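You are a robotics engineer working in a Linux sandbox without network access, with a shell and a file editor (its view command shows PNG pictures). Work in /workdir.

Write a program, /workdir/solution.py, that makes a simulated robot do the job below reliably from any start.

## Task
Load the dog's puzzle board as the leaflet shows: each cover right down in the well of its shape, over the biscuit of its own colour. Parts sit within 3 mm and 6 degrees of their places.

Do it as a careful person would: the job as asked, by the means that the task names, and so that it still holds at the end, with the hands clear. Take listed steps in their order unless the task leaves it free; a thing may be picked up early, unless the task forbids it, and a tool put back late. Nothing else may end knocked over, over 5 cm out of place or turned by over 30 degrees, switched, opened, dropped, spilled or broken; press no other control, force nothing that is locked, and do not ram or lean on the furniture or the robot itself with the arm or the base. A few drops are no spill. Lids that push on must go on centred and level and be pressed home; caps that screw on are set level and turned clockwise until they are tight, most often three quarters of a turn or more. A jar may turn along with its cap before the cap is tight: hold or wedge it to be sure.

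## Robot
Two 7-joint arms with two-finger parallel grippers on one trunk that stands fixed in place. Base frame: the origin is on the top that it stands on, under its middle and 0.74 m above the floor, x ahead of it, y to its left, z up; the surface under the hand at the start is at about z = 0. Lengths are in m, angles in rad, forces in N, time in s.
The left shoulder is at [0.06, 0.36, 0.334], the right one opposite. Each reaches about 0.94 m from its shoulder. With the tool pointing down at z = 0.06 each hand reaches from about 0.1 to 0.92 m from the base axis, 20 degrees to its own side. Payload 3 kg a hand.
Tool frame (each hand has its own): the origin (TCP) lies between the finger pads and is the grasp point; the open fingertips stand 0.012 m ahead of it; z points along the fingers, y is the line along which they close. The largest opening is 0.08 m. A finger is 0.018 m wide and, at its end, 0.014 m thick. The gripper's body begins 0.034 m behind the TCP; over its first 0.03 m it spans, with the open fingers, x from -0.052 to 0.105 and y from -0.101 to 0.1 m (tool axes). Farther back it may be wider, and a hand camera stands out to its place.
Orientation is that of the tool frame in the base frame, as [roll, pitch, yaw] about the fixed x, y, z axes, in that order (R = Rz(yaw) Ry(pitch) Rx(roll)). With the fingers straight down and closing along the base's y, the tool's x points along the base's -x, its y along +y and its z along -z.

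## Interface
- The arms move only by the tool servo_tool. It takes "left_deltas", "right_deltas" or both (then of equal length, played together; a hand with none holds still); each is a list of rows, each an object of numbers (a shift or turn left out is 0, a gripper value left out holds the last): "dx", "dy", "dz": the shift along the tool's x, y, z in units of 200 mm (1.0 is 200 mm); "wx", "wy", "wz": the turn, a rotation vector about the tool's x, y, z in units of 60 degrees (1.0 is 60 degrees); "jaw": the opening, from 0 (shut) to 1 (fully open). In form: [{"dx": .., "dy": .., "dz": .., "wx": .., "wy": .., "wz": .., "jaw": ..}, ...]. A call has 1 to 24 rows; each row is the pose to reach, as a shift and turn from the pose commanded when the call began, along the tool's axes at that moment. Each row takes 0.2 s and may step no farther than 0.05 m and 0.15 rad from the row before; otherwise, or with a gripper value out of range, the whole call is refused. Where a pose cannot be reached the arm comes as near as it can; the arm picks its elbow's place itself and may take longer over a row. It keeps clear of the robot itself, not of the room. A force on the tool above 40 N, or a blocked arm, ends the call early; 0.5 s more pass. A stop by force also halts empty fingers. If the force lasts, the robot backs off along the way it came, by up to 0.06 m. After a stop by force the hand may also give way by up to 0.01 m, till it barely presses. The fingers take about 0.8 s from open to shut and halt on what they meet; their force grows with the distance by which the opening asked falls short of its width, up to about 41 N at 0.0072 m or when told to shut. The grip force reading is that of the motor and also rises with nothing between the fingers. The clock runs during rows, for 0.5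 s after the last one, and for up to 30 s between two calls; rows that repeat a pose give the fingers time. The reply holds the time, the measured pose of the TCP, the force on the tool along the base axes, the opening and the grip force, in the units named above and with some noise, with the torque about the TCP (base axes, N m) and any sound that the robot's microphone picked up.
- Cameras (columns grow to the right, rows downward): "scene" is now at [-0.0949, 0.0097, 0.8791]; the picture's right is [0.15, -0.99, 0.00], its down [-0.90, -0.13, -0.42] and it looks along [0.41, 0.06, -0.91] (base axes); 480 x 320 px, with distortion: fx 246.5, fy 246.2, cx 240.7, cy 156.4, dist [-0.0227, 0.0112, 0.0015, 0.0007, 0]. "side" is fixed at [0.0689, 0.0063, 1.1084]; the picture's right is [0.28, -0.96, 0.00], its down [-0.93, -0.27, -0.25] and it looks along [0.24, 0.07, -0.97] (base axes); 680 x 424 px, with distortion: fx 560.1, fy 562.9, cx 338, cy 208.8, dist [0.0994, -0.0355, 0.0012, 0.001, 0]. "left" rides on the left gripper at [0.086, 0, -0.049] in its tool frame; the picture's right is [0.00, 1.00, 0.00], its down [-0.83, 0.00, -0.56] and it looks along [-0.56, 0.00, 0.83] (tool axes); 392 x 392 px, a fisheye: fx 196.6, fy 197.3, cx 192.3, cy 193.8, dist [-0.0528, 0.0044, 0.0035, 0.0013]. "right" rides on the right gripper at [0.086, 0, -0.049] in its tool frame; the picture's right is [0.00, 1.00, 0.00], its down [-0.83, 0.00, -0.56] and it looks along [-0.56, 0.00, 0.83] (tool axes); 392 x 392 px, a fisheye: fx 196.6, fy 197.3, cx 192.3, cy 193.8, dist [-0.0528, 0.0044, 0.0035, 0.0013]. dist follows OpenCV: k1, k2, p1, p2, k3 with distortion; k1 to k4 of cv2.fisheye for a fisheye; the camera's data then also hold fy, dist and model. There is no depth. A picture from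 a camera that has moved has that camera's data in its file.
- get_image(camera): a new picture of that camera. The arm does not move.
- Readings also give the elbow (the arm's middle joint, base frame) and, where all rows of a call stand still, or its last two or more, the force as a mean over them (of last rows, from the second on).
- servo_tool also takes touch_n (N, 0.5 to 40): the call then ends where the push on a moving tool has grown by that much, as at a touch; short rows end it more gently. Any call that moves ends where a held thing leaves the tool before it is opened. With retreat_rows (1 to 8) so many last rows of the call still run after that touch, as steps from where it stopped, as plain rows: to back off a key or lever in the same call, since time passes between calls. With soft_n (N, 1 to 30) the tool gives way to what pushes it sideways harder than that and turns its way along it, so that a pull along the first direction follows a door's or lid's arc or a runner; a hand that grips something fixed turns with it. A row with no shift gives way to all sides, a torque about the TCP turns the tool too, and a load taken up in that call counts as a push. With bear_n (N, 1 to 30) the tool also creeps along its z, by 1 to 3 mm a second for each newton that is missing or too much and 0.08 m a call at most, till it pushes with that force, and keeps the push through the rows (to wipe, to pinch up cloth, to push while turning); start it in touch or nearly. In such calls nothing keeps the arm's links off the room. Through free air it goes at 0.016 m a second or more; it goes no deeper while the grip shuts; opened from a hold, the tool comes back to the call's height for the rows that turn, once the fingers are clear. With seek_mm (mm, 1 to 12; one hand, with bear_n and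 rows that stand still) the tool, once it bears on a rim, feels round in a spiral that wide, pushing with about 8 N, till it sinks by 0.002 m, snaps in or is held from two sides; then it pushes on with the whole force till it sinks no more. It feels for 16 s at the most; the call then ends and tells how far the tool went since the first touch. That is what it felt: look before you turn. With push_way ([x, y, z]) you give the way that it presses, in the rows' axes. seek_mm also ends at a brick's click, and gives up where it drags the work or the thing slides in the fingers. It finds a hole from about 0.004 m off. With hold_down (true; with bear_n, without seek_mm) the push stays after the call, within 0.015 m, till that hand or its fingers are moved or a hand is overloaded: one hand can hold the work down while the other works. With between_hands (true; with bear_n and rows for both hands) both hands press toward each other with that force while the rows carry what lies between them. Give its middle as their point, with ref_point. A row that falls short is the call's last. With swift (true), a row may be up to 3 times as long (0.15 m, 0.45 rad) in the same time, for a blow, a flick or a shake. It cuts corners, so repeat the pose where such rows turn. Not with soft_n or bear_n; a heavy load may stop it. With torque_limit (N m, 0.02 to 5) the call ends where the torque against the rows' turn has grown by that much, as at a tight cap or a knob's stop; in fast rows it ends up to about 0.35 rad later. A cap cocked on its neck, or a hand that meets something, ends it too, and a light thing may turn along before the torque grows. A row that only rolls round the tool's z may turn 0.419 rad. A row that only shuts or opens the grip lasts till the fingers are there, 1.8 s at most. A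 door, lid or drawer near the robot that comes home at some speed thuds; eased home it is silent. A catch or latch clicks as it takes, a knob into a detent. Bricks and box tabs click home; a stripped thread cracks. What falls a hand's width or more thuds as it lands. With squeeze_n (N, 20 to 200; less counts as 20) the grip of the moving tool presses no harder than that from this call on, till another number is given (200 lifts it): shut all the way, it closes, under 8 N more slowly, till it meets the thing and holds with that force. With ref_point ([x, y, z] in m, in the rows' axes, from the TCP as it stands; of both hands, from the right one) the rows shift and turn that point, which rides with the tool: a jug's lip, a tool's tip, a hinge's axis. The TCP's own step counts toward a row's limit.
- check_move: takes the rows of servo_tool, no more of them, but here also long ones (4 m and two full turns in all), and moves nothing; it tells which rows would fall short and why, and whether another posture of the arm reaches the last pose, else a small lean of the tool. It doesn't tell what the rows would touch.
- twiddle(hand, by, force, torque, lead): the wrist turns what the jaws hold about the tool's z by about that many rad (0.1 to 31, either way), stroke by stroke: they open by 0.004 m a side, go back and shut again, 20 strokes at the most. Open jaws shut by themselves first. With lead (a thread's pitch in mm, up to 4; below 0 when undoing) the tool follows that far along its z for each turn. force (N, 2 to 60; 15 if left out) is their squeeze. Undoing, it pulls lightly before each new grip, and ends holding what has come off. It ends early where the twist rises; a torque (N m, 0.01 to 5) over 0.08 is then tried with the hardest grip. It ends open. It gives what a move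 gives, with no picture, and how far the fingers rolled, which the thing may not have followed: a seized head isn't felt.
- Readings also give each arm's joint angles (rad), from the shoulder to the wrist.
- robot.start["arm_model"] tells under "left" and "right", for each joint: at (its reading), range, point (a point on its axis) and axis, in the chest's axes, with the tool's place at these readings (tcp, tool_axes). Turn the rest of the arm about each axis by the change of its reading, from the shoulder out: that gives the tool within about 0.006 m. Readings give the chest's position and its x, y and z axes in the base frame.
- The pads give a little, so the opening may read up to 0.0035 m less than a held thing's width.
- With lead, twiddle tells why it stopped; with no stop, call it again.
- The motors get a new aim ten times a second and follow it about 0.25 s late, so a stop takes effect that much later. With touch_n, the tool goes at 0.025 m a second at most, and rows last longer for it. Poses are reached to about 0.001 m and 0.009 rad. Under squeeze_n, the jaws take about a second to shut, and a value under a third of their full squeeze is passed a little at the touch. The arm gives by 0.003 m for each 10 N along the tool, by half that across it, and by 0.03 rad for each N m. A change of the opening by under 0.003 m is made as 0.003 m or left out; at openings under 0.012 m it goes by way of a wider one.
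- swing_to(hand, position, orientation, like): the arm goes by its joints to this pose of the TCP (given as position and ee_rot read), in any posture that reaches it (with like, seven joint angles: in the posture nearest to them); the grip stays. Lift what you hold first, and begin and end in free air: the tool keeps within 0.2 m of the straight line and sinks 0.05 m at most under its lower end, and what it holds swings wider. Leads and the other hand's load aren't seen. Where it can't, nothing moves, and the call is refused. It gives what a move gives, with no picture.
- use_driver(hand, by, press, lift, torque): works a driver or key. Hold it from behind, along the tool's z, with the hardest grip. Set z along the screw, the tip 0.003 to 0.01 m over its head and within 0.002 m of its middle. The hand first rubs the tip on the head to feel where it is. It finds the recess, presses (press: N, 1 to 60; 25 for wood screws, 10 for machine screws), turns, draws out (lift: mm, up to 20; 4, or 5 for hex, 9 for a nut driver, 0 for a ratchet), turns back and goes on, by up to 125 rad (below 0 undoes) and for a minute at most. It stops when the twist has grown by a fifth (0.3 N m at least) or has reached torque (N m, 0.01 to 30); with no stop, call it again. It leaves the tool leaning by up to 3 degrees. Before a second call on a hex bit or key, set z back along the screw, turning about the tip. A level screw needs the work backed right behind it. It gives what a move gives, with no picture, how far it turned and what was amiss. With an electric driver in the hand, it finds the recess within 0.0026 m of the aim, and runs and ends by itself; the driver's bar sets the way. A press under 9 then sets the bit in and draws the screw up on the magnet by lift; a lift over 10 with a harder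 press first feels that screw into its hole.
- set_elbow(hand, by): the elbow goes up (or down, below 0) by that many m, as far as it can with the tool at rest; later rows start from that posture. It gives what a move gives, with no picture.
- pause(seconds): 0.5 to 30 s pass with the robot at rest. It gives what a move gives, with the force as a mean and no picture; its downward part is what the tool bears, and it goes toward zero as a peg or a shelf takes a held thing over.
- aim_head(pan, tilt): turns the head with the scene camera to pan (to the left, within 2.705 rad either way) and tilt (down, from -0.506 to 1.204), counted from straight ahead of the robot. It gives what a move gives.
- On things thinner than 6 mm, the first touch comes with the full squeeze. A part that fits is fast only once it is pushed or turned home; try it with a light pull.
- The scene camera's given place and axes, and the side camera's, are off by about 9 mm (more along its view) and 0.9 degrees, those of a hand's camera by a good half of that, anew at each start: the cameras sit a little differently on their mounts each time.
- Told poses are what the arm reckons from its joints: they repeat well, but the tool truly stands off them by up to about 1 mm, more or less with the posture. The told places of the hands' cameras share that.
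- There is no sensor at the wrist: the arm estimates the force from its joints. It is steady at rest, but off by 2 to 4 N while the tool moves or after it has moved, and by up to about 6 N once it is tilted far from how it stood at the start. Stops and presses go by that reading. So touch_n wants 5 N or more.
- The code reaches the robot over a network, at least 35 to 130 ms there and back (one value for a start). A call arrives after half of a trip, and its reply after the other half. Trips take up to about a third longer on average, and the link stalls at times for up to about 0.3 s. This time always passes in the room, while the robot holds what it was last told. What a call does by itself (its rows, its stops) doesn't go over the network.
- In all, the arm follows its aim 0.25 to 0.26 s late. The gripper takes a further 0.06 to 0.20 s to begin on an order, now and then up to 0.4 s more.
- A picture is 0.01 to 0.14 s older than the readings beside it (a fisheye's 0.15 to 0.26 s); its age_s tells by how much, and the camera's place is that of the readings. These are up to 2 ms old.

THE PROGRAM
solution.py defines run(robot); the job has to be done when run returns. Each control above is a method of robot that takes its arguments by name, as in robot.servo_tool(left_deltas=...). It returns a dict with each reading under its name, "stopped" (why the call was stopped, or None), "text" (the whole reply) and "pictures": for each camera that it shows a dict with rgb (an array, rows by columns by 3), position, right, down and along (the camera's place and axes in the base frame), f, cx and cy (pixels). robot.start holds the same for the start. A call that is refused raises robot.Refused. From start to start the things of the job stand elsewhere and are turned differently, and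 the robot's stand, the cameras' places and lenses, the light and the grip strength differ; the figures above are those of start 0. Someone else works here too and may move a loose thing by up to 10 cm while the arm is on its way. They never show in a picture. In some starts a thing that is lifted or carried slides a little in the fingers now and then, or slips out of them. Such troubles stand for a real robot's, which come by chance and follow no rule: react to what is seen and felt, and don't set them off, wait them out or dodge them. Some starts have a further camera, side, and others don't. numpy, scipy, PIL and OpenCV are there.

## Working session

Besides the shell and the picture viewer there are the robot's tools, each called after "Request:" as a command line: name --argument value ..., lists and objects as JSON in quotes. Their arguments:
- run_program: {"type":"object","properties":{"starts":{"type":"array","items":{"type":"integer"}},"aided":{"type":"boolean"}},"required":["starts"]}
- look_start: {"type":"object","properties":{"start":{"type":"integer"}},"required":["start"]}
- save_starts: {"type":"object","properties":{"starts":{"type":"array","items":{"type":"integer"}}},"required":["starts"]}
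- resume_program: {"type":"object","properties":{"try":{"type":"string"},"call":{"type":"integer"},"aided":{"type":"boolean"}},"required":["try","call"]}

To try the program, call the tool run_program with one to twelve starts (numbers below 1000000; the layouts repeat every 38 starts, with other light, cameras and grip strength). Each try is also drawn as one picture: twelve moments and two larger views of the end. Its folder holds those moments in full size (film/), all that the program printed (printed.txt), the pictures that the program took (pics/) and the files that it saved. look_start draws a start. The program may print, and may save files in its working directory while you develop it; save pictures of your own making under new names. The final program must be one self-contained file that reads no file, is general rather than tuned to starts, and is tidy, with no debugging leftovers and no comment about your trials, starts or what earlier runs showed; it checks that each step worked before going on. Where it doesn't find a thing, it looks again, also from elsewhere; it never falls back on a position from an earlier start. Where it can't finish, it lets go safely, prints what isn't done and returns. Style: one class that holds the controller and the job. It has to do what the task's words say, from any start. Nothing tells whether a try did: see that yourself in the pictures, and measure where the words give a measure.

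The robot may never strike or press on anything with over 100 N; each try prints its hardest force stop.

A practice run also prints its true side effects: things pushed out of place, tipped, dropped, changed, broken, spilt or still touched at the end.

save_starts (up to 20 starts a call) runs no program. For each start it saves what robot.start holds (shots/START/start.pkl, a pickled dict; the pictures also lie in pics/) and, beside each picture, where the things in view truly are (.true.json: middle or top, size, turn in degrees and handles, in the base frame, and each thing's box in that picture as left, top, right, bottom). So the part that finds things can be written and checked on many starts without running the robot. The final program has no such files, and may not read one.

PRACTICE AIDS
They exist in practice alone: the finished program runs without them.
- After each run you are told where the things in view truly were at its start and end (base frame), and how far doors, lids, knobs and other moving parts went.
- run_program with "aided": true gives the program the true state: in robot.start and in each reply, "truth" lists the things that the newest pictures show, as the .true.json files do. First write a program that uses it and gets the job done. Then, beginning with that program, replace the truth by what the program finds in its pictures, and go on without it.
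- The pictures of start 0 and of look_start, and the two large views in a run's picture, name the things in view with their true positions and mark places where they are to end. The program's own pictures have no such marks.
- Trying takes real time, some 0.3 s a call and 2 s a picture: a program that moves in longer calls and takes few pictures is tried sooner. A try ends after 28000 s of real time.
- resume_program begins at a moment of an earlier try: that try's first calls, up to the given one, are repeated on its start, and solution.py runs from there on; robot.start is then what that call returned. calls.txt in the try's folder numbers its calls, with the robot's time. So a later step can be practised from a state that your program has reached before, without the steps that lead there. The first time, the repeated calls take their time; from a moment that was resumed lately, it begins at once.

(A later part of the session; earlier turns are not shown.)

```bash
cd /workdir && cat src/e_job.py
```

```text
# ---------------------------------------------------------------- the job

# What the robot keeps its hands away from: the foot of each arm, and the mast that bears the head.
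BODY = [block(frame(), 0.03, 0, 0.104, 0.25, 0.03, y) for y in (0.36, -0.36)] + [
    block(frame(), 0, 0, 0.055, 0.06), block(frame(), 0.09, 0.026, 0, 0.108, -0.018),
    block(frame(), 0.055, 0, 0.04, 1.0, -0.06)]
PARKED_LINKS = {hand: arm_shape(hand, PARKED)[1] for hand in HANDS}
CAMERA = frame((0.086, 0, -0.049), turn(1, -0.593))
JOINT_MARGINS = 0.05, 0.03, 0.05, 0.03, 0.08, 0.03, 0.08
FULL_OPENING = 0.08
HOVER = 0.05
JAW_PLAY, WELL_PLAY = 0.02, 0.005
CARRY_STEP = 0.06
EASY = 3.0
TIPPED = 0.9
SQUEEZE = 20


class PuzzleLoader:
    """Finds the board and its parts, and loads the parts one by one."""

    def __init__(self, robot):
        self.robot = robot
        self.state = robot.start
        self.limits = np.array(robot.start["arm_model"]["right"]["range"]) + np.outer(JOINT_MARGINS, (1, -1))
        self.troubles = RuntimeError, robot.Refused
        self.aim = {hand: self.tool(hand) for hand in HANDS}
        self.mounts = {camera: np.eye(4) for camera in MOUNT_SPREAD}
        self.parts = [new_part(colour, kind) for kind in ("biscuit", "cover") for colour in WELLS]
        self.board = None
        self.room = []
        self.held = None
        self.lift = UP * HOVER
        self.chance = np.random.default_rng(0)

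    # ------------------------------------------------------------ readings and plain moves

    def tool(self, hand):
        return frame(self.state[hand + "_position"], Rotation.from_euler("xyz", self.state[hand + "_ee_rot"]).as_matrix())

    def angles(self, hand):
        return np.array(self.state[hand + "_joint angles"])

    def opening(self, hand):
        return self.state[hand + "_opening"]

    def rows(self, hand, pose, step):
        """Rows for a straight move from the commanded pose."""
        change = np.linalg.inv(self.aim[hand]) @ pose
        shift, spin = change[:3, 3], Rotation.from_matrix(change[:3, :3]).as_rotvec()
        count = int(np.clip(np.ceil(max(np.linalg.norm(shift) / step, np.linalg.norm(spin) / 0.12)), 1, 24))
        whole = np.r_[shift / 0.2, spin / (np.pi / 3)]
        return [dict(zip(("dx", "dy", "dz", "wx", "wy", "wz"), (whole * row / count).tolist()))
                for row in range(1, count + 1)]

    def move(self, hand, pose, step=0.02, **options):
        """Go straight to a pose; tell whether the move ran to its end."""
        self.state = self.robot.servo_tool(**{hand + "_deltas": self.rows(hand, pose, step)}, **options)
        self.aim[hand] = self.tool(hand) if self.state["stopped"] else pose
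        self.check_hold()
        return not self.state["stopped"]

    def can_move(self, hand, pose):
        return "fall short" not in self.robot.check_move(**{hand + "_deltas": self.rows(hand, pose, 0.02)})["text"]

    def swing(self, hand, angles):
        pose = arm_shape(hand, angles)[0]
        self.state = self.robot.swing_to(hand=hand, position=pose[:3, 3].tolist(), like=angles.tolist(),
                                         orientation=Rotation.from_matrix(pose[:3, :3]).as_euler("xyz").tolist())
        self.aim[hand] = self.tool(hand) if self.state["stopped"] else pose
        self.check_hold()
        if self.state["stopped"]:
            raise RuntimeError(f"the {hand} arm was stopped: {self.state['stopped']}")

    def set_jaws(self, hand, opening, **options):
        self.state = self.robot.servo_tool(**{hand + "_deltas": [{"jaw": min(1.0, opening / FULL_OPENING)}]}, **options)

    def check_hold(self):
        held = self.held
        if held and self.opening(held.hand) < 0.008:
            self.held = None
            self.lose(held.part, self.tool(held.hand))
            raise RuntimeError(f"the {held.part.name} slipped out of the fingers")

    # ------------------------------------------------------------ planning

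    def obstacles(self, *without):
        seen = [part for part in self.parts if part.pose is not None and not any(part is one for one in without)]
        blocks = room_blocks(*self.room) + [block(self.board, *BOARD_HALF, 0, BOARD_TOP)]
        return blocks + [one for part in seen for one in part_blocks(part, part.pose)]

    def on_board(self, part, pose):
        return pose is not None and (abs(middle_of(part, np.linalg.inv(self.board) @ pose)[:2]) < BOARD_HALF).all()

    def sunk(self, part, pose):
        """Whether the fingers have to reach into a well to hold a part at this pose."""
        return not part.cover and self.on_board(part, pose) and middle_of(part, pose)[2] < BOARD_TOP

    def open_hand(self, part, pose, grip):
        """The balls that have to stay clear when the open hand is round a part."""
        return GRIPPER_BALLS / 1000 if self.sunk(part, pose) else hand_balls(grip.width + JAW_PLAY)

    def hand_room(self, tools, balls, blocks):
        """What is left between the hand, at these poses, and everything that stands still."""
        middles, radii = apply(tools, balls[:, :3]), balls[:, 3]
        padded = radii + np.where(radii > 0.015, 0.005, 0.002)
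        return np.minimum.reduce([gap(middles, padded, blocks), gap(middles, radii, BODY), (middles[..., 2] - radii).min(-1)])

    def arm_room(self, hand, angles, balls, blocks):
        """What is left between the whole arm, in these postures, and the room and the robot itself."""
        tools, links = arm_shape(hand, angles)
        other = HANDS[hand == "left"]
        lower = np.concatenate([links[..., LOWER, :], apply(tools, balls[:len(GRIPPER_BALLS), :3])], -2)
        lower_radii = np.r_[LINK_RADII[LOWER], balls[:len(GRIPPER_BALLS), 3]]
        free = links[..., UPPER.stop:, :], LINK_RADII[UPPER.stop:]
        return np.minimum.reduce([
            self.hand_room(tools, balls, blocks), gap(*free, blocks) - 0.015, gap(*free, BODY),
            (free[0][..., 2] - free[1]).min(-1) - 0.015,
            ball_gap(lower, lower_radii, links[..., UPPER, :], LINK_RADII[UPPER]) - 0.045,
            ball_gap(*free, PARKED_LINKS[other], LINK_RADII) - 0.045])

    def posture(self, hand, pose, balls, blocks, near=None, budget=np.inf):
        """The best clear posture for a pose, and its cost; None if there is none."""
        options = postures(hand, pose, self.limits)
        cost = strain(options, self.limits)
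        if near is not None:
            cost = cost + 3 * ((options - near) ** 2).sum(1)
        order = np.argsort(cost)[:np.count_nonzero(cost < budget)]
        for batch in (order[:1], order[1:250:6]):
            clear = batch[self.arm_room(hand, options[batch], balls, blocks) > 0] if len(batch) else batch
            if len(clear):
                return SimpleNamespace(angles=options[clear[0]], cost=cost[clear[0]])
        return None

    def approach(self, hand, pose, balls, blocks, budget, overhung=False):
        """A posture from which the hand can go straight down, or else along its fingers, to a pose; or None."""
        low = self.posture(hand, pose, balls, blocks, budget=budget)
        along = pose[:3, 2] * HOVER / min(pose[2, 2], -0.3)
        for extra, lift in enumerate([along] if overhung else [UP * HOVER, along]) if low else ():
            if lift is not along or self.hand_room(frame(np.outer((0.3, 0.6), lift)) @ pose, balls, blocks).min() > 0:
                high = self.posture(hand, frame(lift) @ pose, balls, blocks, near=low.angles, budget=budget - extra)
                if high:
                    return SimpleNamespace(angles=high.angles, lift=lift, cost=max(low.cost, high.cost) + extra)
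        return None

    def seats(self, part):
        """The poses in which a part sits rightly on the board."""
        count = 6 if part.sides == ROUND else part.sides
        return np.array([self.board @ part.seat @ flat(0, 0, 2 * np.pi * k / count) for k in range(count)])

    def plan(self, part, source, targets, blocks, budget, tolls=0.0):
        """The cheapest hand, grip and target with which to take a part from source to one of the targets."""
        ways = 1.5 * np.linalg.norm((targets - source)[:, :2, 3], axis=1) + tolls
        order = np.argsort(ways)[:np.count_nonzero(ways < budget)]
        if not len(order):
            return None
        best, targets, ways = None, targets[order], ways[order]
        final, tipped = self.on_board(part, targets[0]), tilt(source) > TIPPED
        for grip in tipped_grips(part, source) if tipped else plain_grips(part.cover):
            if grip.cost + ways[0] > budget or (not grip.fits and (final or self.sunk(part, source))):
                break
            tool = source @ grip.pose
            taking, leaving = (self.open_hand(part, pose, grip) for pose in (source, targets[0]))
            if self.hand_room(tool, taking, blocks) < 0:
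                continue
            free = self.hand_room(targets @ grip.pose, leaving, blocks) > 0
            failed = [hand for hand, old in part.failures if np.linalg.norm((tool - old) * (1, 1, 1, 40)) < 0.7]
            for hand in [hand for hand in HANDS if hand not in failed and free.any()]:
                start = self.approach(hand, tool, taking, blocks, budget - grip.cost - ways[0], tipped and part.cover)
                for target, way in zip(targets[free], ways[free]) if start else ():
                    cost = grip.cost + start.cost + way
                    end = cost < budget and self.approach(hand, target @ grip.pose, leaving, blocks, budget - cost)
                    if end and (cost := cost + end.cost + 0.15 * np.linalg.norm(start.angles - end.angles)) < budget:
                        budget = cost - 0.3
                        best = SimpleNamespace(cost=cost, part=part, source=source, hand=hand, grip=grip,
                                               start=start, end=end, target=target, final=final)
        return best

    def free_spots(self, part, blocks, away_from=()):
        """Places on the bench where a part can be set down, the nearest and roomiest first."""
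        spots = np.array(list(product(np.arange(0.15, 0.6, 0.02), np.arange(-0.54, 0.55, 0.02), [0.0])))
        room = gap(spots[:, None], np.linalg.norm(part.foot[0]), blocks)
        cost = np.linalg.norm(spots - part.pose[:3, 3], axis=1) - 4 * np.minimum(room, 0.06)
        free = (room > 0.018) & (gap(spots[:, None], 0.11, BODY + list(away_from)) > 0)
        while free.any():
            spot = spots[np.where(free, cost, 9).argmin()]
            free &= np.linalg.norm(spots - spot, axis=1) > 0.055
            yield spot

    def stopovers(self, part, blocks):
        """Poses in which a part can stand on the bench, and for each the cost of the way on into its well."""
        poses, tolls = [], []
        for spot in self.free_spots(part, blocks):
            remote = 8 + 8 * np.linalg.norm(spot - self.board[:3, 3]) + 9 * (np.linalg.norm(spot - part.pose[:3, 3]) < 0.05)
            for yaw in heading(part.pose) + np.radians([0, 45, 90, 135]):
                onward = self.plan(part, flat(*spot[:2], yaw), self.seats(part), blocks, 6.0)
                poses += [flat(*spot[:2], yaw), flat(*spot[:2], yaw + np.pi)]
                tolls += [onward.cost if onward else remote] * 2
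            if np.count_nonzero(np.array(tolls) < EASY) >= 48:
                break
        return np.reshape(poses, (-1, 4, 4)), np.array(tolls)

    def spins(self, part, spots):
        """A part as it lies, but moved to each of these spots and turned every way."""
        centred = flat(*-middle_of(part, part.pose)[:2], 0) @ part.pose
        return np.reshape([flat(*spot[:2], yaw) @ centred for spot in spots for yaw in np.arange(8) * np.pi / 4], (-1, 4, 4))

    def plan_righting(self, part, blocks):
        """Set a tipped part on its foot, or so nearly that it drops onto it; else first lay it down handier for that."""
        poses, tolls = self.stopovers(part, blocks)
        axis, leans = unit(np.cross(part.pose[2, :3], UP)), np.array([0.15, 0.35, 0.55])
        poses = np.vstack([poses @ resting(part, Rotation.from_rotvec(axis * lean).as_matrix()) for lean in leans])
        tolls = np.add.outer(3 * leans, tolls).ravel()
        plan = self.plan(part, part.pose, poses, blocks, 14.0, tolls)
        if plan:
            return plan
        lying = self.spins(part, islice(self.free_spots(part, blocks), 9))
        lying[:, 2, 3] -= apply(part.pose, part.corners)[:, 2].min()
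        onward = [self.plan(part, pose, poses, blocks, 9.0, tolls) for pose in lying]
        return self.plan(part, part.pose, lying, blocks, 25.0, np.array([one.cost if one else 25 for one in onward]))

    def plan_load(self, part, blocks):
        """Straight into the well where that is easy, else by way of a better grip."""
        if tilt(part.pose) > TIPPED:
            return self.plan_righting(part, blocks)
        direct = self.plan(part, part.pose, self.seats(part), blocks, 8.0)
        if direct and direct.cost < EASY + 1:
            return direct
        poses, tolls = self.stopovers(part, blocks)
        return self.plan(part, part.pose, poses, blocks, direct.cost if direct else 25.0, tolls) or direct

    def plan_clearing(self, part, away_from):
        """A plan that moves a part out of the way of another."""
        blocks = self.obstacles(part)
        spots = self.free_spots(part, blocks, [block(away_from.pose, 0, 0, 0.07, 1)])
        return self.plan(part, part.pose, self.spins(part, islice(spots, 20)), blocks, 8.0)

    def next_plan(self, part):
        """What to do next to get a part into its well: move it, or first move a part that hems it in."""
        plan = self.plan_load(part, self.obstacles(part))
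        if plan and plan.cost < 9:
            return plan
        loose = [other for other in self.parts if other is not part and other.pose is not None
                 and not self.in_place(other) and np.linalg.norm((other.pose - part.pose)[:2, 3]) < 0.2]
        ideal = self.plan_load(part, self.obstacles(part, *loose))
        if ideal and (not plan or ideal.cost < plan.cost - 2):
            balls = hand_balls(ideal.grip.width + JAW_PLAY)
            for other in loose:
                if self.hand_room(part.pose @ ideal.grip.pose, balls, part_blocks(other, other.pose)) < 0:
                    clearing = self.plan_clearing(other, part)
                    if clearing:
                        return clearing
        if not plan and part.failures:
            part.failures.clear()
            return self.next_plan(part)
        return plan

    def in_place(self, part):
        if part.pose is None:
            return False
        off = np.linalg.inv(self.board @ part.seat) @ part.pose
        turned = abs(wrap(heading(off), 2 * np.pi / part.sides))
        return np.linalg.norm(off[:3, 3]) < 0.0028 and max(tilt(off), turned) < 0.09

    def route(self, hand, goal, balls, blocks):
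        """Postures that lead to the goal by clear swings."""
        start = self.angles(hand)
        stops = [start, goal, PARKED]
        for angles, rise in product((start, (start + goal) / 2, goal), (0.02, 0.045, 0.09, 0.16)):
            higher = self.posture(hand, raised(arm_shape(hand, angles)[0], rise), balls, blocks, near=angles)
            stops += [higher.angles] if higher else []
        stops = np.array(stops)
        margin = np.minimum(self.arm_room(hand, stops[:2], balls, blocks).min() - 0.002, 0.008)
        length = np.linalg.norm(stops[:, None] - stops, axis=-1)
        length += 0.1 * (length > 0)
        height = arm_shape(hand, stops)[0][:, 2, 3]

        def reach(here, there):
            """The farthest clear posture on the straight way."""
            way = np.linspace(here, there, 2 + int(np.linalg.norm(there - here) / 0.04))
            blocked = np.flatnonzero(self.arm_room(hand, way, balls, blocks) <= margin)
            return way[max(blocked[0] - 3, 0)] if len(blocked) else there

        @cache
        def clear(a, b):
            return a == b or np.array_equal(reach(stops[a], stops[b]), stops[b])

        def cost(pair):
            a, b = pair
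            return length[0, a] + length[a, b] + length[b, 1] + 5 * max(height[a], height[b], *height[:2])

        for a, b in sorted(product(range(len(stops)), repeat=2), key=cost):
            if clear(0, a) and clear(b, 1) and clear(a, b):
                return stops[[index for index in dict.fromkeys((0, a, b, 1)) if index > 1] + [1]]
        spreads = self.chance.choice([0.2, 0.5, 1.0], (700, 1))
        aims = stops[self.chance.integers(3, size=len(spreads))] + self.chance.normal(0, spreads, (len(spreads), 7))
        found = winding_route(start, goal, np.clip(aims, *self.limits.T), reach)
        if not found:
            raise RuntimeError(f"the {hand} arm has no clear way")
        return found

    # ------------------------------------------------------------ planned moves

    def travel(self, hand, goal):
        """Swing to a posture, clear of everything, with the other arm out of the way."""
        if goal is not PARKED:
            self.park(HANDS[hand == "left"])
        balls, part = hand_balls(self.opening(hand)), self.held and self.held.part
        if part:
            foot = np.vstack([along_edges(part.foot, 0.012)[0], part.foot[::1 + part.sides // 9]])
            rims = apply(self.held.pose, np.vstack([foot, foot + UP * part.plain]))
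            balls = np.vstack([balls, np.c_[rims, np.full(len(rims), 0.002)]])
        here = self.angles(hand)
        for stop in self.route(hand, goal, balls, self.obstacles(part)):
            tools = arm_shape(hand, np.linspace(here, stop, 9))[0]
            length = np.linalg.norm(np.diff(tools[:, :3, 3], axis=0), axis=1).sum()
            count = int(np.ceil(max(*abs(stop - here) * (1, 1, 1, 1, 1, 1, 0.3), length / CARRY_STEP if part else 0)))
            for angles in np.linspace(here, stop, count + 1)[1:]:
                self.swing(hand, angles)
            here = stop

    def park(self, hand):
        if np.linalg.norm(self.tool(hand) - arm_shape(hand, PARKED)[0]) > 0.05:
            self.travel(hand, PARKED)

    def point_camera(self, hand, point, height, yaws):
        """Bring a hand's camera to look at a point from above, at the first of these yaws that can be had."""
        balls, blocks = hand_balls(self.opening(hand)), self.obstacles()
        for rise, lean, yaw in product((0, 0.06), (0, 0.4), yaws):
            rotation = turn(2, yaw) @ turn(1, lean) @ DOWN
            pose = frame(point + UP * rise - rotation[:, 2] * height, rotation)
            found = self.hand_room(pose, balls, blocks) > 0.015 and self.posture(hand, pose, balls, blocks, budget=1.5)
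            if found:
                self.travel(hand, found.angles)
                return True
        return False
```

```bash
cd /workdir && cat src/f_look.py
```

```text
    # ------------------------------------------------------------ looking

    def look(self, camera):
        """A new picture, taken at rest, with the robot as it stood in it."""
        self.state = self.robot.pause(seconds=0.5)
        view = new_view(camera, self.robot.get_image(camera=camera)["pictures"][camera])
        view.boxes, balls = body_boxes(), []
        for hand in HANDS:
            balls.append(np.c_[arm_shape(hand, self.angles(hand))[1], LINK_RADII + 0.008])
            if hand == camera:
                view.boxes += gripper_boxes(self.tool(hand), self.opening(hand))
            else:
                gripper = hand_balls(self.opening(hand))
                balls.append(np.c_[apply(self.tool(hand), gripper[:, :3]), gripper[:, 3] + 0.005])
        view.balls = np.vstack(balls)
        return self.prepare(view)

    def on_bench(self, points):
        """Which points are on the bench, as told by the carton in its corner; before that is found, near its middle."""
        x, y = points[..., 0], points[..., 1]
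        if not self.room:
            return (x > 0) & (x < 0.4) & (abs(y) < 0.5)
        corner = self.room[1][:2, 3] + (0.1, 0.2)
        return (x > -0.05) & (x < corner[0]) & (y < corner[1]) & (y > corner[1] - 1.28)

    def prepare(self, view):
        """Work out, by what is known now, where a picture was taken from and where it shows the bench."""
        view.pose = view.told @ self.mounts[view.camera]
        view.ways = view.rays @ view.pose[:3, :3].T
        ground = on_level(view.pose[:3, 3], view.ways, 0)
        view.depth = depth_of(view, view.boxes + (room_boxes(*self.room) if self.room else []), view.balls)
        view.depth[view.depth > np.linalg.norm(ground - view.pose[:3, 3], axis=-1)] = 9
        view.bench = (view.depth > 8) & self.on_bench(ground)
        if self.board is not None:
            board = box(self.board, (*np.negative(BOARD_HALF), 0), (*BOARD_HALF, BOARD_TOP))
            view.bench |= depth_of(view, [board]) < np.minimum(view.depth, 8)
        view.colours = colour_maps(view)
        return view

    def where(self, part):
        """The pose of a part, also while it is held; None if it is not known or is under a cover."""
        if self.held and self.held.part is part:
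            return self.tool(self.held.hand) @ self.held.pose
        return None if self.covered(part) else part.pose

    def covered(self, part):
        return not part.cover and self.in_place(part) and self.in_place(self.mate(part))

    def mate(self, part):
        """The cover of a biscuit, or the biscuit of a cover."""
        return next(other for other in self.parts if other.colour == part.colour and other is not part)

    def behind_parts(self, view, depth, parts):
        """A depth picture to which these parts are added."""
        for part in parts:
            pose = self.where(part)
            if pose is not None and ahead(view, pose):
                mask = paint(np.zeros(depth.shape, np.uint8), outlines(view, part, pose, self.floor(part, pose)), 1)
                distance = np.linalg.norm(apply(pose, part.corners) - view.pose[:3, 3], axis=1).min()
                depth = np.where(cv2.dilate(mask, np.ones((3, 3))), np.minimum(depth, distance), depth)
        return depth

    def floor(self, part, pose):
        """The height under which the board hides a part that stands in a well."""
        return (BOARD_TOP if part.cover else WELL_FLOOR) * self.on_board(part, pose)

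    def evidence(self, view, part):
        """For each pixel: 1 if it shows this part's colour, -1 if it shows something else, 0 if it can't tell."""
        others = [other for other in self.parts if other is not part]
        alike = [other for other in others if other.colour == part.colour or {other.colour, part.colour} == {"black", "white"}]
        free = np.full(view.depth.shape, np.float32(9))
        evidence = (2 * view.colours[part.colour] - 1) * view.bench * (self.behind_parts(view, free, alike) > 8)
        return np.where(self.behind_parts(view, free, others) > 8, evidence, np.maximum(evidence, 0)).astype(np.float32)

    def guesses(self, view, part, evidence):
        """Where the part may stand, going by the patches of its colour that are about its size."""
        _, _, stats, middles = cv2.connectedComponentsWithStats((evidence > 0).astype(np.uint8))
        eye, found = view.pose[:3, 3], []
        for area, (column, row) in zip(stats[1:, cv2.CC_STAT_AREA], middles[1:].round().astype(int)):
            way = view.ways[row, column]
            pixels = (view.lens[1] / np.linalg.norm(on_level(eye, way, 0.02) - eye)) ** 2
            size = area / (pixels * (0.0036 if part.cover else 0.0008))
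            if area > 5 and 0.2 < size < 3:
                found += [(abs(np.log(size)), pose) for pose in self.stands(part, eye, way)]
        return [pose for _, pose in sorted(found, key=lambda one: one[0])[:6]]

    def stands(self, part, eye, way):
        """The poses, on the bench, on the board or in a well, in which a part's middle lies on this line of sight."""
        for level in (0, BOARD_TOP, part.seat[2, 3]):
            pose = flat(*on_level(eye, way, level + part.middle[2])[:2], 0, level)
            place = (np.linalg.inv(self.board) @ pose)[:2, 3]
            from_well = min(np.linalg.norm(place - well[:2]) for well in WELLS.values())
            if level == (0 if (abs(place) > BOARD_HALF).any() else part.seat[2, 3] if from_well < 0.012 else BOARD_TOP):
                yield pose

    def fit_part(self, view, part, pose, evidence, askew=False):
        """Fit a part's edges from a guess; its merit is nil unless enough of them show and its colour bears it out."""
        tipped = tilt(pose) > TIPPED
        play = 0.006 if askew else 0.001 * (tipped and part.cover)
        spread = np.array([0.003, 0.003, 0, 0, 0, 0.15 if tipped else 0.08]) + play * np.array([0.4, 0.4, 1, 20, 20, 4])
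        depth = self.behind_parts(view, view.depth, [other for other in self.parts if other is not part])
        fit = fit_thing(view, part, self.board, depth, pose, spread)
        said = votes(view, part, fit.pose, evidence)
        borne_out = fit.hits > 25 and np.maximum(said, said * (0.2 if tipped else 1)).sum() > 0
        fit.merit = borne_out * (fit.share - 0.06 * askew)
        return fit

    def match_part(self, view, part, pose, evidence, yaws=None):
        yaws = np.arange(0, 2 * np.pi / part.sides, 0.25) if yaws is None else yaws
        return match(view, part, pose, yaws, evidence, self.floor(part, pose))

    def other_guesses(self, view, part, pose, evidence):
        """The ways in which a part that shows about here may stand or lie."""
        eye, standing, lying = view.pose[:3, 3], [], []
        for stand in self.stands(part, eye, middle_of(part, pose) - eye):
            standing.append(self.match_part(view, part, stand, evidence))
            for rotation, yaw in product(part.tipped, np.arange(8 if part.cover else 4) * np.pi / 4):
                guess = stand @ flat(0, 0, yaw) @ resting(part, rotation)
                lying.append(self.match_part(view, part, guess, evidence, (-0.26, 0, 0.26)))
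        return [found.pose for found in standing + sorted(lying, key=lambda one: -one.overlap)[:6]]

    def recognise(self, view, part, guesses, evidence, odd):
        """The exact pose of a part that is thought to be near these poses, or None; odd, it need not be level."""
        fits = [self.fit_part(view, part, pose, evidence) for pose in guesses]
        troubled = not self.in_place(part) and (part.last is not None or len(part.failures) > 1)
        if odd and (troubled or max(fit.merit for fit in fits) < 0.6):
            others = self.other_guesses(view, part, guesses[-1], evidence)
            fits += [self.fit_part(view, part, pose, evidence) for pose in others]
        for level in [fit.pose for fit in fits if odd and fit.merit and tilt(fit.pose) < 0.01]:
            askew = self.fit_part(view, part, raised(level, 0.003), evidence, True)
            sinks = min(level[2, 3], part.seat[2, 3]) - apply(askew.pose, part.foot)[:, 2].min()
            if tilt(askew.pose) > 0.12 and sinks < 0.002:
                fits.append(askew)
        best = max(fits, key=lambda fit: fit.merit + 0.03 * (fit is fits[0]))
        return best.pose if best.merit > 0.42 else None

    def locate(self, view, part):
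        """Look for a part wherever its colour shows, unless it is known better; forget a place that is seen empty."""
        evidence = self.evidence(view, part)
        if part.pose is not None and ahead(view, part.pose):
            said = votes(view, part, part.pose, evidence)
            if said.sum() > 0 and blur(view, part.pose) > part.blur:
                return
            if len(said) > 60 and said.mean() < -0.8 and blur(view, part.pose) < (0.005 if part.cover else 0.002):
                self.lose(part, part.pose)
        if self.in_place(part):
            return
        tried = [self.match_part(view, part, pose, evidence) for pose in self.guesses(view, part, evidence)]
        least, roughest = (0.5 if part.cover else 0.7, 0.008) if part.pose is None else (0.85, 0.003)
        for found in sorted(tried, key=lambda one: -one.overlap):
            pose, rough = found.pose, blur(view, found.pose)
            odd = part.last is not None and rough < 0.002
            if found.overlap < (0.45 if odd else 0.6) or found.shown < least or rough > roughest:
                continue
            if rough < 0.002:
                pose = self.recognise(view, part, [pose], evidence, odd)
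            if pose is not None:
                moved = part.pose is None or np.linalg.norm((pose - part.pose)[:3, 3]) > 0.008 + 5 * rough
                if moved or rough < part.blur:
                    part.pose, part.blur = pose, rough
                return
        if part.pose is None:
            part.unseen &= (sample(evidence, project(view, SPOTS)) > -0.9) | (blur(view, frame(SPOTS)) > 0.002)

    def lose(self, part, near):
        """Note that a part has to be looked for anew, first near this pose."""
        part.pose, part.last, part.unseen = None, near[:3, 3], np.ones(len(SPOTS), bool)

    def notice(self, view, but=None):
        """Update all parts that stand in a picture, the covers first."""
        for part in self.parts[::-1]:
            if part is not but and not self.covered(part):
                self.locate(view, part)

    def inspect(self, hand, part):
        """Find the exact pose of the part under a hand, or that it is not there."""
        view = self.look(hand)
        if self.on_board(part, part.pose):
            self.track_board(view)
        self.notice(view, but=part)
        evidence = self.evidence(view, part)
        rough = self.match_part(view, part, part.pose, evidence).pose
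        guesses = [part.pose, self.match_part(view, part, rough, evidence).pose]
        part.pose, part.blur = self.recognise(view, part, guesses, evidence, True), blur(view, part.pose)
        if part.pose is None:
            self.lose(part, guesses[0])
            self.locate(view, part)
        return view

    def sight(self, hand, doubt):
        """Measure, in one picture, how the held part sits in the fingers and where the board is."""
        view, held, tool = self.look(hand), self.held, self.tool(hand)
        fit = fit_thing(view, held.part, self.board, view.depth, tool @ held.pose, doubt * held.part.slide, tool)
        if fit.share > 0.42:
            held.pose = np.linalg.inv(tool) @ fit.pose
        if not self.track_board(view):
            raise RuntimeError("the board is not where it was")
        self.notice(view, but=held.part)

    def track_board(self, view):
        """Fit the board anew, and move what stands on it along; False if it is not seen."""
        depth = self.behind_parts(view, view.depth, self.parts)
        fit = fit_board(view, depth, self.board, 5, 1e-5)
        if fit.share < 0.65 and (guess := find_board(view)) is not None:
            fit = fit_board(view, depth, guess, 8, 1e-5)
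        if fit.share < 0.65 or fit.hits < 30:
            return False
        board = flat(*fit.pose[:2, 3], heading(fit.pose))
        for part in self.parts:
            if self.on_board(part, part.pose):
                part.pose = board @ np.linalg.inv(self.board) @ part.pose
        self.board = board
        return True

    def overlook(self):
        """Look over the whole bench with the head's camera, with both arms out of the way."""
        for hand in HANDS:
            self.park(hand)
        view = self.look("scene")
        self.track_board(view)
        self.notice(view)

    def search(self, part):
        """Look for a part with the hands' cameras, first near where it was last."""
        part.unseen &= self.on_bench(SPOTS) & (gap(SPOTS[:, None], 0.02, BODY + room_blocks(*self.room)) > 0)
        ways = np.linalg.norm(SPOTS - (self.board[:3, 3] / 2 if part.last is None else part.last), axis=1)
        while part.pose is None and part.unseen.any():
            spot = SPOTS[np.where(part.unseen, ways, 9).argmin()]
            part.unseen &= np.linalg.norm(SPOTS - spot, axis=1) > 0.05
            for hand in HANDS if spot[1] > 0 else HANDS[::-1]:
                if self.point_camera(hand, spot, 0.16, (0, 0.8, -0.8, np.pi, 1.6, -1.6)):
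                    self.notice(self.look(hand))
                    break
        if part.pose is None:
            part.unseen[:] = True
            raise RuntimeError(f"the {part.name} is nowhere to be seen")

    def find_room(self, view):
        """Find the leaflet behind the board, and a carton to either side of it."""
        known, self.room = self.room, []
        view, self.room, found = self.prepare(view), known, []
        for thing, aside in zip(new_room(), (0, 0.45, -0.45)):
            whole = cv2.morphologyEx(np.float32(view.colours[thing.colour] > 0.5), cv2.MORPH_CLOSE, np.ones((15, 15)))
            evidence = (2 * whole * (view.colours["red"] < 0.5) - 1) * (view.depth > 8)
            guess = flat(*self.board[:2, 3] + (0.22, aside), -np.pi / 2)
            rough = match(view, thing, guess, np.radians([0, -5, 5, -10, 10]), evidence)
            if rough.overlap < 0.55:
                raise RuntimeError(f"the {thing.name} is not seen")
            spread = (0.006, 0.006, 0, 0, 0, 0.03)
            found.append(fit_thing(view, thing, self.board, view.depth, rough.pose, spread).pose)
            paint(view.depth, outlines(view, thing, found[-1]), 0.5)
        self.room = found

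    def survey(self, aside):
        """Find the board, the room and the parts, and learn from the board how the cameras sit."""
        overview = self.look("scene")
        fits = board_in(overview, find_board(overview), 3)
        if not fits:
            raise RuntimeError("the board is not seen")
        self.board, self.mounts = fit_mounts(fits, flat(*fits[0].pose[:2, 3], heading(fits[0].pose)))
        self.find_room(overview)
        for hand, (height, yaw) in product(HANDS, ((0.17, 0.0), (0.1, 0.9), (0.1, -0.9))):
            yaws = yaw + aside + np.array([0, 0.3, -0.3, np.pi, 1.6, -1.6])
            if self.point_camera(hand, self.board[:3, 3] + UP * BOARD_TOP, height, yaws):
                view = self.look(hand)
                fits += board_in(view, find_board(view) if len(fits) == 1 else self.board, 12)
                self.board, self.mounts = fit_mounts(fits, self.board)
                if len(fits) == 2:
                    self.find_room(overview)
        self.find_room(overview)
        cameras = [fit.view.camera for fit in fits]
        worst = max(np.median(abs(misses(self.prepare(fit.view), fit.marks, self.board))) for fit in fits)
        if min(map(cameras.count, HANDS)) < 2 or worst > 0.8:
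            raise RuntimeError("the pictures of the board don't agree")
        for fit in fits:
            self.notice(fit.view)
```

```bash
cd /workdir && cat src/g_steps.py
```

```text
    # ------------------------------------------------------------ taking and putting

    def rise(self, hand):
        """Go back up, out from among the things."""
        self.move(hand, frame(self.lift) @ self.aim[hand])

    def descend(self, hand, pose, force):
        """Go down to a pose until something is felt, and felt again if that is early; give the height that is left."""
        left = np.inf
        for _ in range(4):
            self.move(hand, pose, step=0.005, touch_n=force)
            before, left = left, self.tool(hand)[2, 3] - pose[2, 3]
            if left < 0.0042 or before - left < 0.001:
                break
        return left

    def play(self, part, pose):
        """How much wider than a part the fingers open round it."""
        return WELL_PLAY if self.sunk(part, pose) else JAW_PLAY

    def take(self, plan):
        """Look at the part from close by, grip it and lift it. False if it lies otherwise than planned."""
        part, hand, grip, planned = plan.part, plan.hand, plan.grip, plan.source
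        play = self.play(part, planned)
        self.set_jaws(hand, grip.width + play)
        self.travel(hand, plan.start.angles)
        self.lift = plan.start.lift
        self.inspect(hand, part)
        if part.pose is None:
            raise RuntimeError(f"the {part.name} is no longer where it was")
        part.pose = nearest_turn(part, part.pose, planned)
        change = np.linalg.inv(planned) @ part.pose
        if tilt(change) > TIPPED:
            raise RuntimeError(f"the {part.name} doesn't lie as it seemed to")
        upright_knob = part.cover and max(tilt(planned), tilt(part.pose)) < 0.1
        pose = (frame((part.pose - planned)[:3, 3]) @ planned if upright_knob else part.pose) @ grip.pose
        if (np.linalg.norm(change[:3, 3]) > 0.008 or abs(heading(change)) > 0.2 or tilt(change) > 0.2
                or self.in_place(part)
                or self.hand_room(pose, self.open_hand(part, part.pose, grip), self.obstacles(part)) < -0.0015):
            return False
        self.move(hand, frame(0.7 * self.lift) @ pose)
        if not self.can_move(hand, pose):
            raise RuntimeError(f"the {hand} arm can't get down to the {part.name}")
        if self.descend(hand, pose, 10) > 0.003:
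            raise RuntimeError(f"the {hand} hand met something above the {part.name}")
        self.set_jaws(hand, 0, squeeze_n=SQUEEZE)
        if abs(self.opening(hand) + 0.0012 - grip.width) > 0.0012 + 0.05 * grip.width:
            self.set_jaws(hand, min(grip.width, self.opening(hand)) + play)
            raise RuntimeError(f"the fingers didn't close on the {part.name}")
        inside = np.linalg.inv(self.tool(hand)) @ part.pose
        inside[1, 3] -= (inside @ grip.pose)[1, 3]
        if not part.cover and tilt(planned) < TIPPED:
            inside = inside @ flat(0, 0, wrap(np.arctan2(-inside[1, 0], inside[1, 1]), np.pi / 2))
        self.held = SimpleNamespace(hand=hand, part=part, pose=inside, origin=part.pose, start=plan.start)
        self.rise(hand)
        return True

    def release(self):
        """Open the fingers and rise; a part that is nearly upright is taken to settle on its foot."""
        held, self.held = self.held, None
        pose = self.tool(held.hand) @ held.pose
        if tilt(pose) < TIPPED:
            lowest = apply(pose, held.part.foot)[:, 2].min()
            level = min((0, held.part.seat[2, 3], BOARD_TOP), key=lambda height: abs(height - lowest))
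            pose = flat(*pose[:2, 3], heading(pose), level)
        held.part.pose = pose
        self.set_jaws(held.hand, self.opening(held.hand) + self.play(held.part, pose))
        self.rise(held.hand)

    def set_down(self, target):
        """Stand the held part on the bench, below where it hangs."""
        hand = self.held.hand
        height = (self.aim[hand] @ self.held.pose)[2, 3] - target[2, 3]
        self.descend(hand, frame(-self.lift * (height + 0.002) / self.lift[2]) @ self.aim[hand], 6)
        self.release()

    def insert(self):
        """Line the held part up with its well, and lower it until it sits on the floor."""
        hand, part = self.held.hand, self.held.part
        slack = 0.0035 if part.cover else 0.0025
        for attempt in range(4):
            self.sight(hand, 1 + attempt)
            if part.cover and not self.in_place(self.mate(part)):
                raise RuntimeError(f"the {self.mate(part).name} is not in its pocket")
            seat = nearest_turn(part, self.board @ part.seat, self.tool(hand) @ self.held.pose)
            pose = seat @ np.linalg.inv(self.held.pose)
            if np.linalg.norm((pose - self.tool(hand))[:2, 3]) > 0.02:
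                raise RuntimeError("the board has been moved")
            self.move(hand, raised(pose, 0.024))
            left = self.descend(hand, raised(pose, -0.003), 6) - 0.003
            if left > slack and attempt > 0:
                self.move(hand, self.aim[hand], bear_n=6, seek_mm=3)
                left = self.tool(hand)[2, 3] - pose[2, 3]
            if left < slack:
                self.release()
                return
            self.move(hand, raised(pose, HOVER - 0.01))
        raise RuntimeError(f"the {part.name} doesn't go into its well")

    def put(self, plan):
        self.travel(plan.hand, plan.end.angles)
        self.lift = plan.end.lift
        if plan.final:
            self.insert()
        else:
            self.set_down(plan.target)
        self.inspect(plan.hand, plan.part)

    def put_back(self):
        self.travel(self.held.hand, self.held.start.angles)
        self.lift = self.held.start.lift

    def let_go(self):
        """Put back what is still held, and lift both hands clear."""
        if self.held:
            self.attempt(self.put_back)
        if self.held:
            self.set_down(self.held.origin)
        for hand in HANDS:
            if self.tool(hand)[2, 3] < 0.065:
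                self.rise(hand)

    # ------------------------------------------------------------ the whole job

    def attempt(self, step, *arguments):
        """Run a step; tell whether it ran without trouble."""
        try:
            step(*arguments)
        except self.troubles as trouble:
            print(f"Trouble: {trouble}")
            return False
        return True

    def carry(self, plan):
        """Carry a plan out; if its grip is of no use, note that, so that another is tried next."""
        plan.part.failures.append((plan.hand, plan.source @ plan.grip.pose))
        taken = self.take(plan)
        plan.part.failures.pop()
        if taken:
            self.put(plan)

    def load(self, part):
        """Work on one part until it is seen to be in its place; a cover waits for its biscuit."""
        for _ in range(12):
            if part.pose is None and not (self.attempt(self.overlook) and self.attempt(self.search, part)):
                return
            if self.in_place(part) or part.cover and not self.in_place(self.mate(part)):
                return
            plan = self.next_plan(part)
            if not plan:
                print(f"Trouble: no grip reaches the {part.name}")
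                return
            if not self.attempt(self.carry, plan):
                self.attempt(self.let_go)
                self.attempt(self.overlook)

    def begin(self, aside):
        """Take both arms out of the way, turn the head if asked to, and survey the bench."""
        for hand in HANDS:
            if self.room:
                self.park(hand)
            else:
                self.move(hand, raised(self.aim[hand], 0.06), step=0.03)
                self.swing(hand, PARKED)
        if aside:
            self.state = self.robot.aim_head(pan=aside / 3, tilt=1.1)
        self.survey(aside)

    def work(self):
        if not any(self.attempt(self.begin, aside) for aside in (0, 0.2, -0.2, 0.5, -0.5)):
            print("Nothing is loaded: the board and the things round it could not be measured.")
            return
        for part in self.parts:
            if part.pose is None:
                self.attempt(self.search, part)
        for _ in range(3):
            for part in self.parts:
                self.load(part)
            self.attempt(self.let_go)
            self.attempt(self.overlook)
            left = [part.name for part in self.parts if not self.in_place(part)]
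            if not left:
                print("The board is loaded.")
                return
        print("Not in place: " + ", ".join(left))


def run(robot):
    PuzzleLoader(robot).work()
```

```bash
cd /workdir && cat dev/sum.sh mk.sh dev/wrap.py dev/wrap_run.py; grep -h REFUSED runs/02[23]*/dev.txt | cut -c1-260
```

```text
for d in "$@"; do echo "== $d: $(tail -1 $d/dev.txt)"; grep -E "ODD|NOT SEEN|Trouble|SEARCH|STOP|REFUSED|SOUND|TRUTH|SEEK|posture off|missing \['|Error|ok=False" $d/dev.txt | cut -c1-140
python - $d <<'P'
import re,sys
t=open(sys.argv[1]+'/dev.txt').read()
E=[[float(x) for x in m.split()] for m in re.findall(r'SEAT.*true \[(.*?)\]',t)]
S=[float(x) for x in re.findall(r'inspect.*share (0\.\d+)',t)]; H=[float(x) for x in re.findall(r'sight \[.*?\] (0\.\d+)',t)]; B=[float(x) for x in re.findall(r'board \[.*?\] ([01]\.\d+)',t)]
if E: print('   seats',len(E),'max xy %.1f z %.1f yaw %.1f'%(max((e[0]**2+e[1]**2)**.5 for e in E),max(abs(e[2]) for e in E),max(abs(e[3]) for e in E)),'sights',t.count(' sight '),'detours',t.count('final=False'),'min shares',min(S),min(H),min(B),'None',t.count('] None'))
P
done
cat src/*.py dev/wrap.py dev/wrap_vis.py dev/wrap_run.py > solution.py


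# ======================= DEV WRAPPER =======================
import pickle, time, traceback
COV={'round cover':'green','square cover':'red','six-sided cover':'black','three-sided cover':'yellow','five-sided cover':'white'}
class Spy:
    def __init__(s,robot):
        s._r=robot; s.start=robot.start; s.Refused=robot.Refused; s.log=[]; s.last=robot.start; s.job=None; s.n=0
    def __getattr__(s,name):
        f=getattr(s._r,name)
        def call(**kw):
            s.n+=1
            try: o=f(**kw)
            except s.Refused as e:
                print(f'   [{s.n}] REFUSED',name,e,{k:np.round(v,2).tolist() for k,v in kw.items() if k in('position','like')}); raise
            if name=='get_image':
                import inspect as I
                j=s.job; h=j.held
                s.log.append(dict(n=s.n,cam=kw['camera'],tag=[x.function for x in I.stack(0)[1:5]],state={k:v for k,v in s.last.items() if k not in('pictures','truth','arm_model')},truth=o.get('truth'),
                    pic={k:v for k,v in o['pictures'][kw['camera']].items() if k!='rgb'},held=h and (h.part.name,h.pose.copy()),focus=getattr(j,'focus',None),board=j.board,room=list(j.room),parts={p.name:p.pose for p in j.parts},mounts={k:v.copy() for k,v in j.mounts.items()}))
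            elif name!='check_move':
                s.last=o
                if o.get('stopped') and 'changed by as much' not in o['stopped']: print(f'   [{s.n}] STOP',name,o['stopped'])
                if name=='swing_to':
                    e=abs(np.array(o[kw['hand']+'_joint angles'])-kw['like']).max()
                    if e>.35: print(f'   [{s.n}] posture off',np.round(kw['like'],2),o[kw['hand']+'_joint angles'])
                if 'seek_mm' in kw: print(f'   [{s.n}] SEEK',o['stopped'],o['text'][-200:].replace('\n',' ') if not o['stopped'] else '')
                if 'heard' in o['text'] or 'sound' in o['text']: print(f'   [{s.n}] SOUND',[l for l in o['text'].split('\n') if 'heard' in l or 'sound' in l])
            elif 'fall short' in o['text']: print(f'   [{s.n}]',o['text'][:160])
            return o
        return call
def true_poses(things,old):
    """name -> (pose, tilt)"""
    T={}; bones=[t for t in things if t['name']=='bone biscuit']
    for i,t in enumerate(things):
        n=t['name']; c=np.array(t['centre'],float); a=np.radians(t['yaw'])
        if n=='bone biscuit':
            if len(bones)==5: col=['green','red','black','yellow','white'][[id(b) for b in bones].index(id(t))]
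            else:
                order=['green','red','black','yellow','white']
                lo=max([order.index(COV[u['name']])+1 for u in things[:i] if u['name'] in COV]+[0]+[order.index(k.split()[0])+1 for k in T if k.endswith('biscuit')]); hi=min([order.index(COV[u['name']]) for u in things[i:] if u['name'] in COV]+[4])
                cand=order[lo:hi+1] or order
                col=min(cand,key=lambda k:np.linalg.norm(old[k+' biscuit'][:2,3]-c[:2]) if old.get(k+' biscuit') is not None else .15)
            name=col+' biscuit'
        elif n in COV:
            c[:2]-={'yellow':0.0125,'white':0.0032}.get(COV[n],0)*np.array([-np.sin(a),np.cos(a)]); name=COV[n]+' cover'
        else: name=n
        T[name]=flat(c[0],c[1],a,t['foot_top_z'][0]); T[name+'/tilt']=t['tilt']; T[name+'/centre']=np.array(t['centre'])
    return T
LAST={}
def spied(f):
    def g(*a,**k): LAST[f.__name__]=o=f(*a,**k); LAST.setdefault('all',[]).append(o); return o
    return g
def share(P): return next((round(float(f.share),2) for f in LAST['all'] if np.allclose(f.pose,P,atol=1e-6)),None)
fit_thing=spied(fit_thing); fit_board=spied(fit_board)
class Dev(PuzzleLoader):
    known={}
    def true(s,o):
        T=true_poses(o.get('truth') or [],s.known)
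        for k,v in T.items():
            if '/' in k: continue
            if k in s.known and not(s.held and s.held.part.name==k) and k not in s.handled and (d:=np.linalg.norm((s.known[k]-v)[:2,3]))>.004:
                print(f'   [{s.robot.n}] TRUTH moved {k} {1000*d:.0f} mm from',s.known[k][:3,3].round(3),'to',v[:3,3].round(3),'turn',round(np.degrees(wrap(heading(v)-heading(s.known[k])))),'tilt',T[k+'/tilt'])
            if not(s.held and s.held.part.name==k): s.handled.discard(k)
            s.known[k]=v
        return T
    handled=set()
    def take(s,plan):
        g=plan.grip.pose; s.focus=plan.part.name
        print(f"[{s.robot.n}] t={s.state['t']:.0f} {plan.part.name} {plan.hand} final={plan.final} cost {plan.cost:.1f} lean {np.degrees(np.arcsin(g[2,0])):.0f} w{plan.grip.width*1000:.0f} sh{1000*np.hypot(*g[:2,3]):.0f}")
        try: return super().take(plan)
        finally:
            if s.held or plan.part.pose is None: s.handled.add(plan.part.name)
    def descend(s,hand,pose,force):
        left=super().descend(hand,pose,force)
        if s.held or left>.002: print(f'   [{s.robot.n}] down: left {1000*left:.1f}',s.state[hand+'_contact_force'],'opening',s.opening(hand))
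        return left
def run(robot):
    import contextlib, io
    spy=Spy(robot); t0=time.process_time(); out=io.StringIO()
    try:
        with contextlib.redirect_stdout(out):
            job=Dev(spy); spy.job=job
            try: job.work()
            except Exception: traceback.print_exc(file=out)
    finally:
        pickle.dump(spy.log,open('log.pkl','wb')); open('dev.txt','w').write(out.getvalue())
        print('\n'.join([l[:150] for l in out.getvalue().split('\n') if l and l[0] not in ' ['][-8:]))
        print('cpu',round(time.process_time()-t0),'calls',spy.n,'pics',len(spy.log))
   [36] REFUSED swing_to it found no way there; nothing moved {'position': [0.35, 0.38, 0.11], 'like': [0.11, 0.18, 0.07, 2.57, -0.46, 1.22, -3.35]}
   [101] REFUSED swing_to it found no way there; nothing moved {'position': [0.12, -0.25, 0.07], 'like': [1.13, 0.69, 0.49, 2.21, 0.72, -0.41, -0.83]}
   [108] REFUSED swing_to it found no way there; nothing moved {'position': [0.12, -0.24, 0.07], 'like': [1.24, 0.07, 0.2, 2.99, -0.41, 0.95, -0.03]}
   [114] REFUSED swing_to it found no way there; nothing moved {'position': [0.13, -0.25, 0.07], 'like': [0.59, 0.81, 0.79, 2.07, 0.14, 0.36, -1.59]}
   [40] REFUSED swing_to it found no way there; nothing moved {'position': [0.17, -0.29, 0.07], 'like': [0.76, 0.81, 0.6, 2.06, -0.08, -0.06, -0.75]}
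   [36] REFUSED swing_to it found no way there; nothing moved {'position': [0.28, -0.26, 0.66], 'like': [0.47, -1.5, -0.06, 2.68, 0.14, 0.81, -1.89]}
```

```bash
cd /workdir && cat dev/wrap_vis.py; cat dev/w9.py; ls runs/023_start108; sed -n 1,5p runs/023_start108/calls.txt | cut -c1-250
```

```text
    def note(s):
        T=s.true(dict(truth=s.robot.log[-1]['truth'])); return T
    def err(s,p,A,T):
        return np.r_[1000*(A-T)[:3,3],0 if p.sides==ROUND else np.degrees(wrap(heading(A)-heading(T),2*np.pi/p.sides))].round(1)
    def look(s,camera):
        LAST['all']=[]; v=super().look(camera); s.T=s.note(); return v
    def survey(s,a):
        super().survey(a); K=s.known
        print('   survey: missing',[p.name for p in s.parts if p.pose is None],*[(1000*(a-K[n]@flat(0,d,0))[:2,3]).round(1) for a,n,d in zip([s.board]+s.room,('puzzle board','leaflet','dog toys carton','dog leads carton'),(0,-.0885,0,0)) if n in K])
    def search(s,part):
        n=len(s.robot.log); s.focus=part.name
        try: super().search(part)
        finally: print(f'   [{s.robot.n}] SEARCH',part.name,len(s.robot.log)-n,'pics',part.pose is not None and part.pose[:3,3].round(3),s.known.get(part.name,np.eye(4))[:3,3].round(3))
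    def inspect(s,hand,part):
        v=super().inspect(hand,part); T=s.T; n=part.name
        o=f'   [{s.robot.n}] p{len(s.robot.log)-1} inspect'
        if part.pose is None: print(o,'NOT SEEN',n in T and (T[n][:3,3].round(3),T[n+'/tilt'])); return v
        if n in T and max(T[n+'/tilt'],np.degrees(tilt(part.pose)))>4:
            c=(part.corners.max(0)+part.corners.min(0))/2; print(o,'ODD est tilt',round(np.degrees(tilt(part.pose))),'true',T[n+'/tilt'],T[n+'/centre'],'centre err',(1000*(apply(part.pose,c[None])[0]-T[n+'/centre'])).round(1),'share',share(part.pose),'upright',max([round(float(f.share),2) for f in LAST['all'] if tilt(f.pose)<.01 and np.linalg.norm((f.pose-part.pose)[:2,3])<.03],default=None)); return v
        if part.pose[2,3]>.004: o+=f' SEAT est {s.err(part,part.pose,s.board@part.seat)} ok={s.in_place(part)}'+(f" true {s.err(part,T[n],s.known['puzzle board']@part.seat)}" if n in T else '')
        print(o,'share',share(part.pose),*(('err',s.err(part,part.pose,T[n]),'tilt',T[n+'/tilt']) if n in T else ()))
        return v
    def sight(s,hand,k):
        old,b=s.held.pose,s.board; super().sight(hand,k); T=s.T; p=s.held.part; n=p.name
        def six(A): d=A@np.linalg.inv(old); return np.r_[1000*(A-old)[:3,3],np.degrees(Rotation.from_matrix(d[:3,:3]).as_rotvec())[1:]].round(1)
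        print(f'   [{s.robot.n}] p{len(s.robot.log)-1} sight',six(s.held.pose),share(s.tool(hand)@s.held.pose),'board',(1000*((s.board-b)@p.seat)[:2,3]).round(1),round(LAST['fit_board'].share,2),
              *(('true',six(np.linalg.inv(s.tool(hand))@nearest_turn(p,T[n],s.tool(hand)@old))[[0,1,2,4]],T[n+'/tilt']) if n in T else ()))
exec(open('/workdir/dev/replay.py').read())
def own2(d):
    L=run_log(d); known={}
    for e in L:
        T=true_poses(e['truth'] or [],known); known.update(T); e['T']=T; e['known']=dict(known)
    j=PuzzleLoader(Fake(L[0])); j.mounts=L[-1]['mounts']; j.room=L[-1]['room']; j.P={p.name:p for p in j.parts}
    return L,j
if __name__=='__main__':
    L,j=own2('runs/018_start103'); ims=[]
    e=L[2]; v=at(j,e); p=j.P['white cover']; ev=j.evidence(v,p)
    f=j.fit_part(v,p,p.pose,ev); print(f.share,f.hits,f.merit,np.round(j.tool('left'),2))
    F=j.odd_fits(v,p,p.pose,ev); print([(round(np.degrees(tilt(f.pose))),round(f.share,2),int(f.hits)) for f in F])
    ims.append(cv2.resize(v.rgb.astype(np.uint8),(500,500))); ims.append(crop(v,middle_of(p,p.pose),125,2,[(edges_px(v,p,p.pose,2),(255,0,0)),(edges_px(v,p,f.pose,2),(0,255,255))]))
    montage(ims,2)
calls.txt
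dev.txt
film
film.png
log.pkl
pics
printed.txt
solution.py
1 1.3 s servo_tool
2 3.0 s swing_to
3 4.2 s servo_tool
4 5.8 s swing_to
5 6.9 s pause
```

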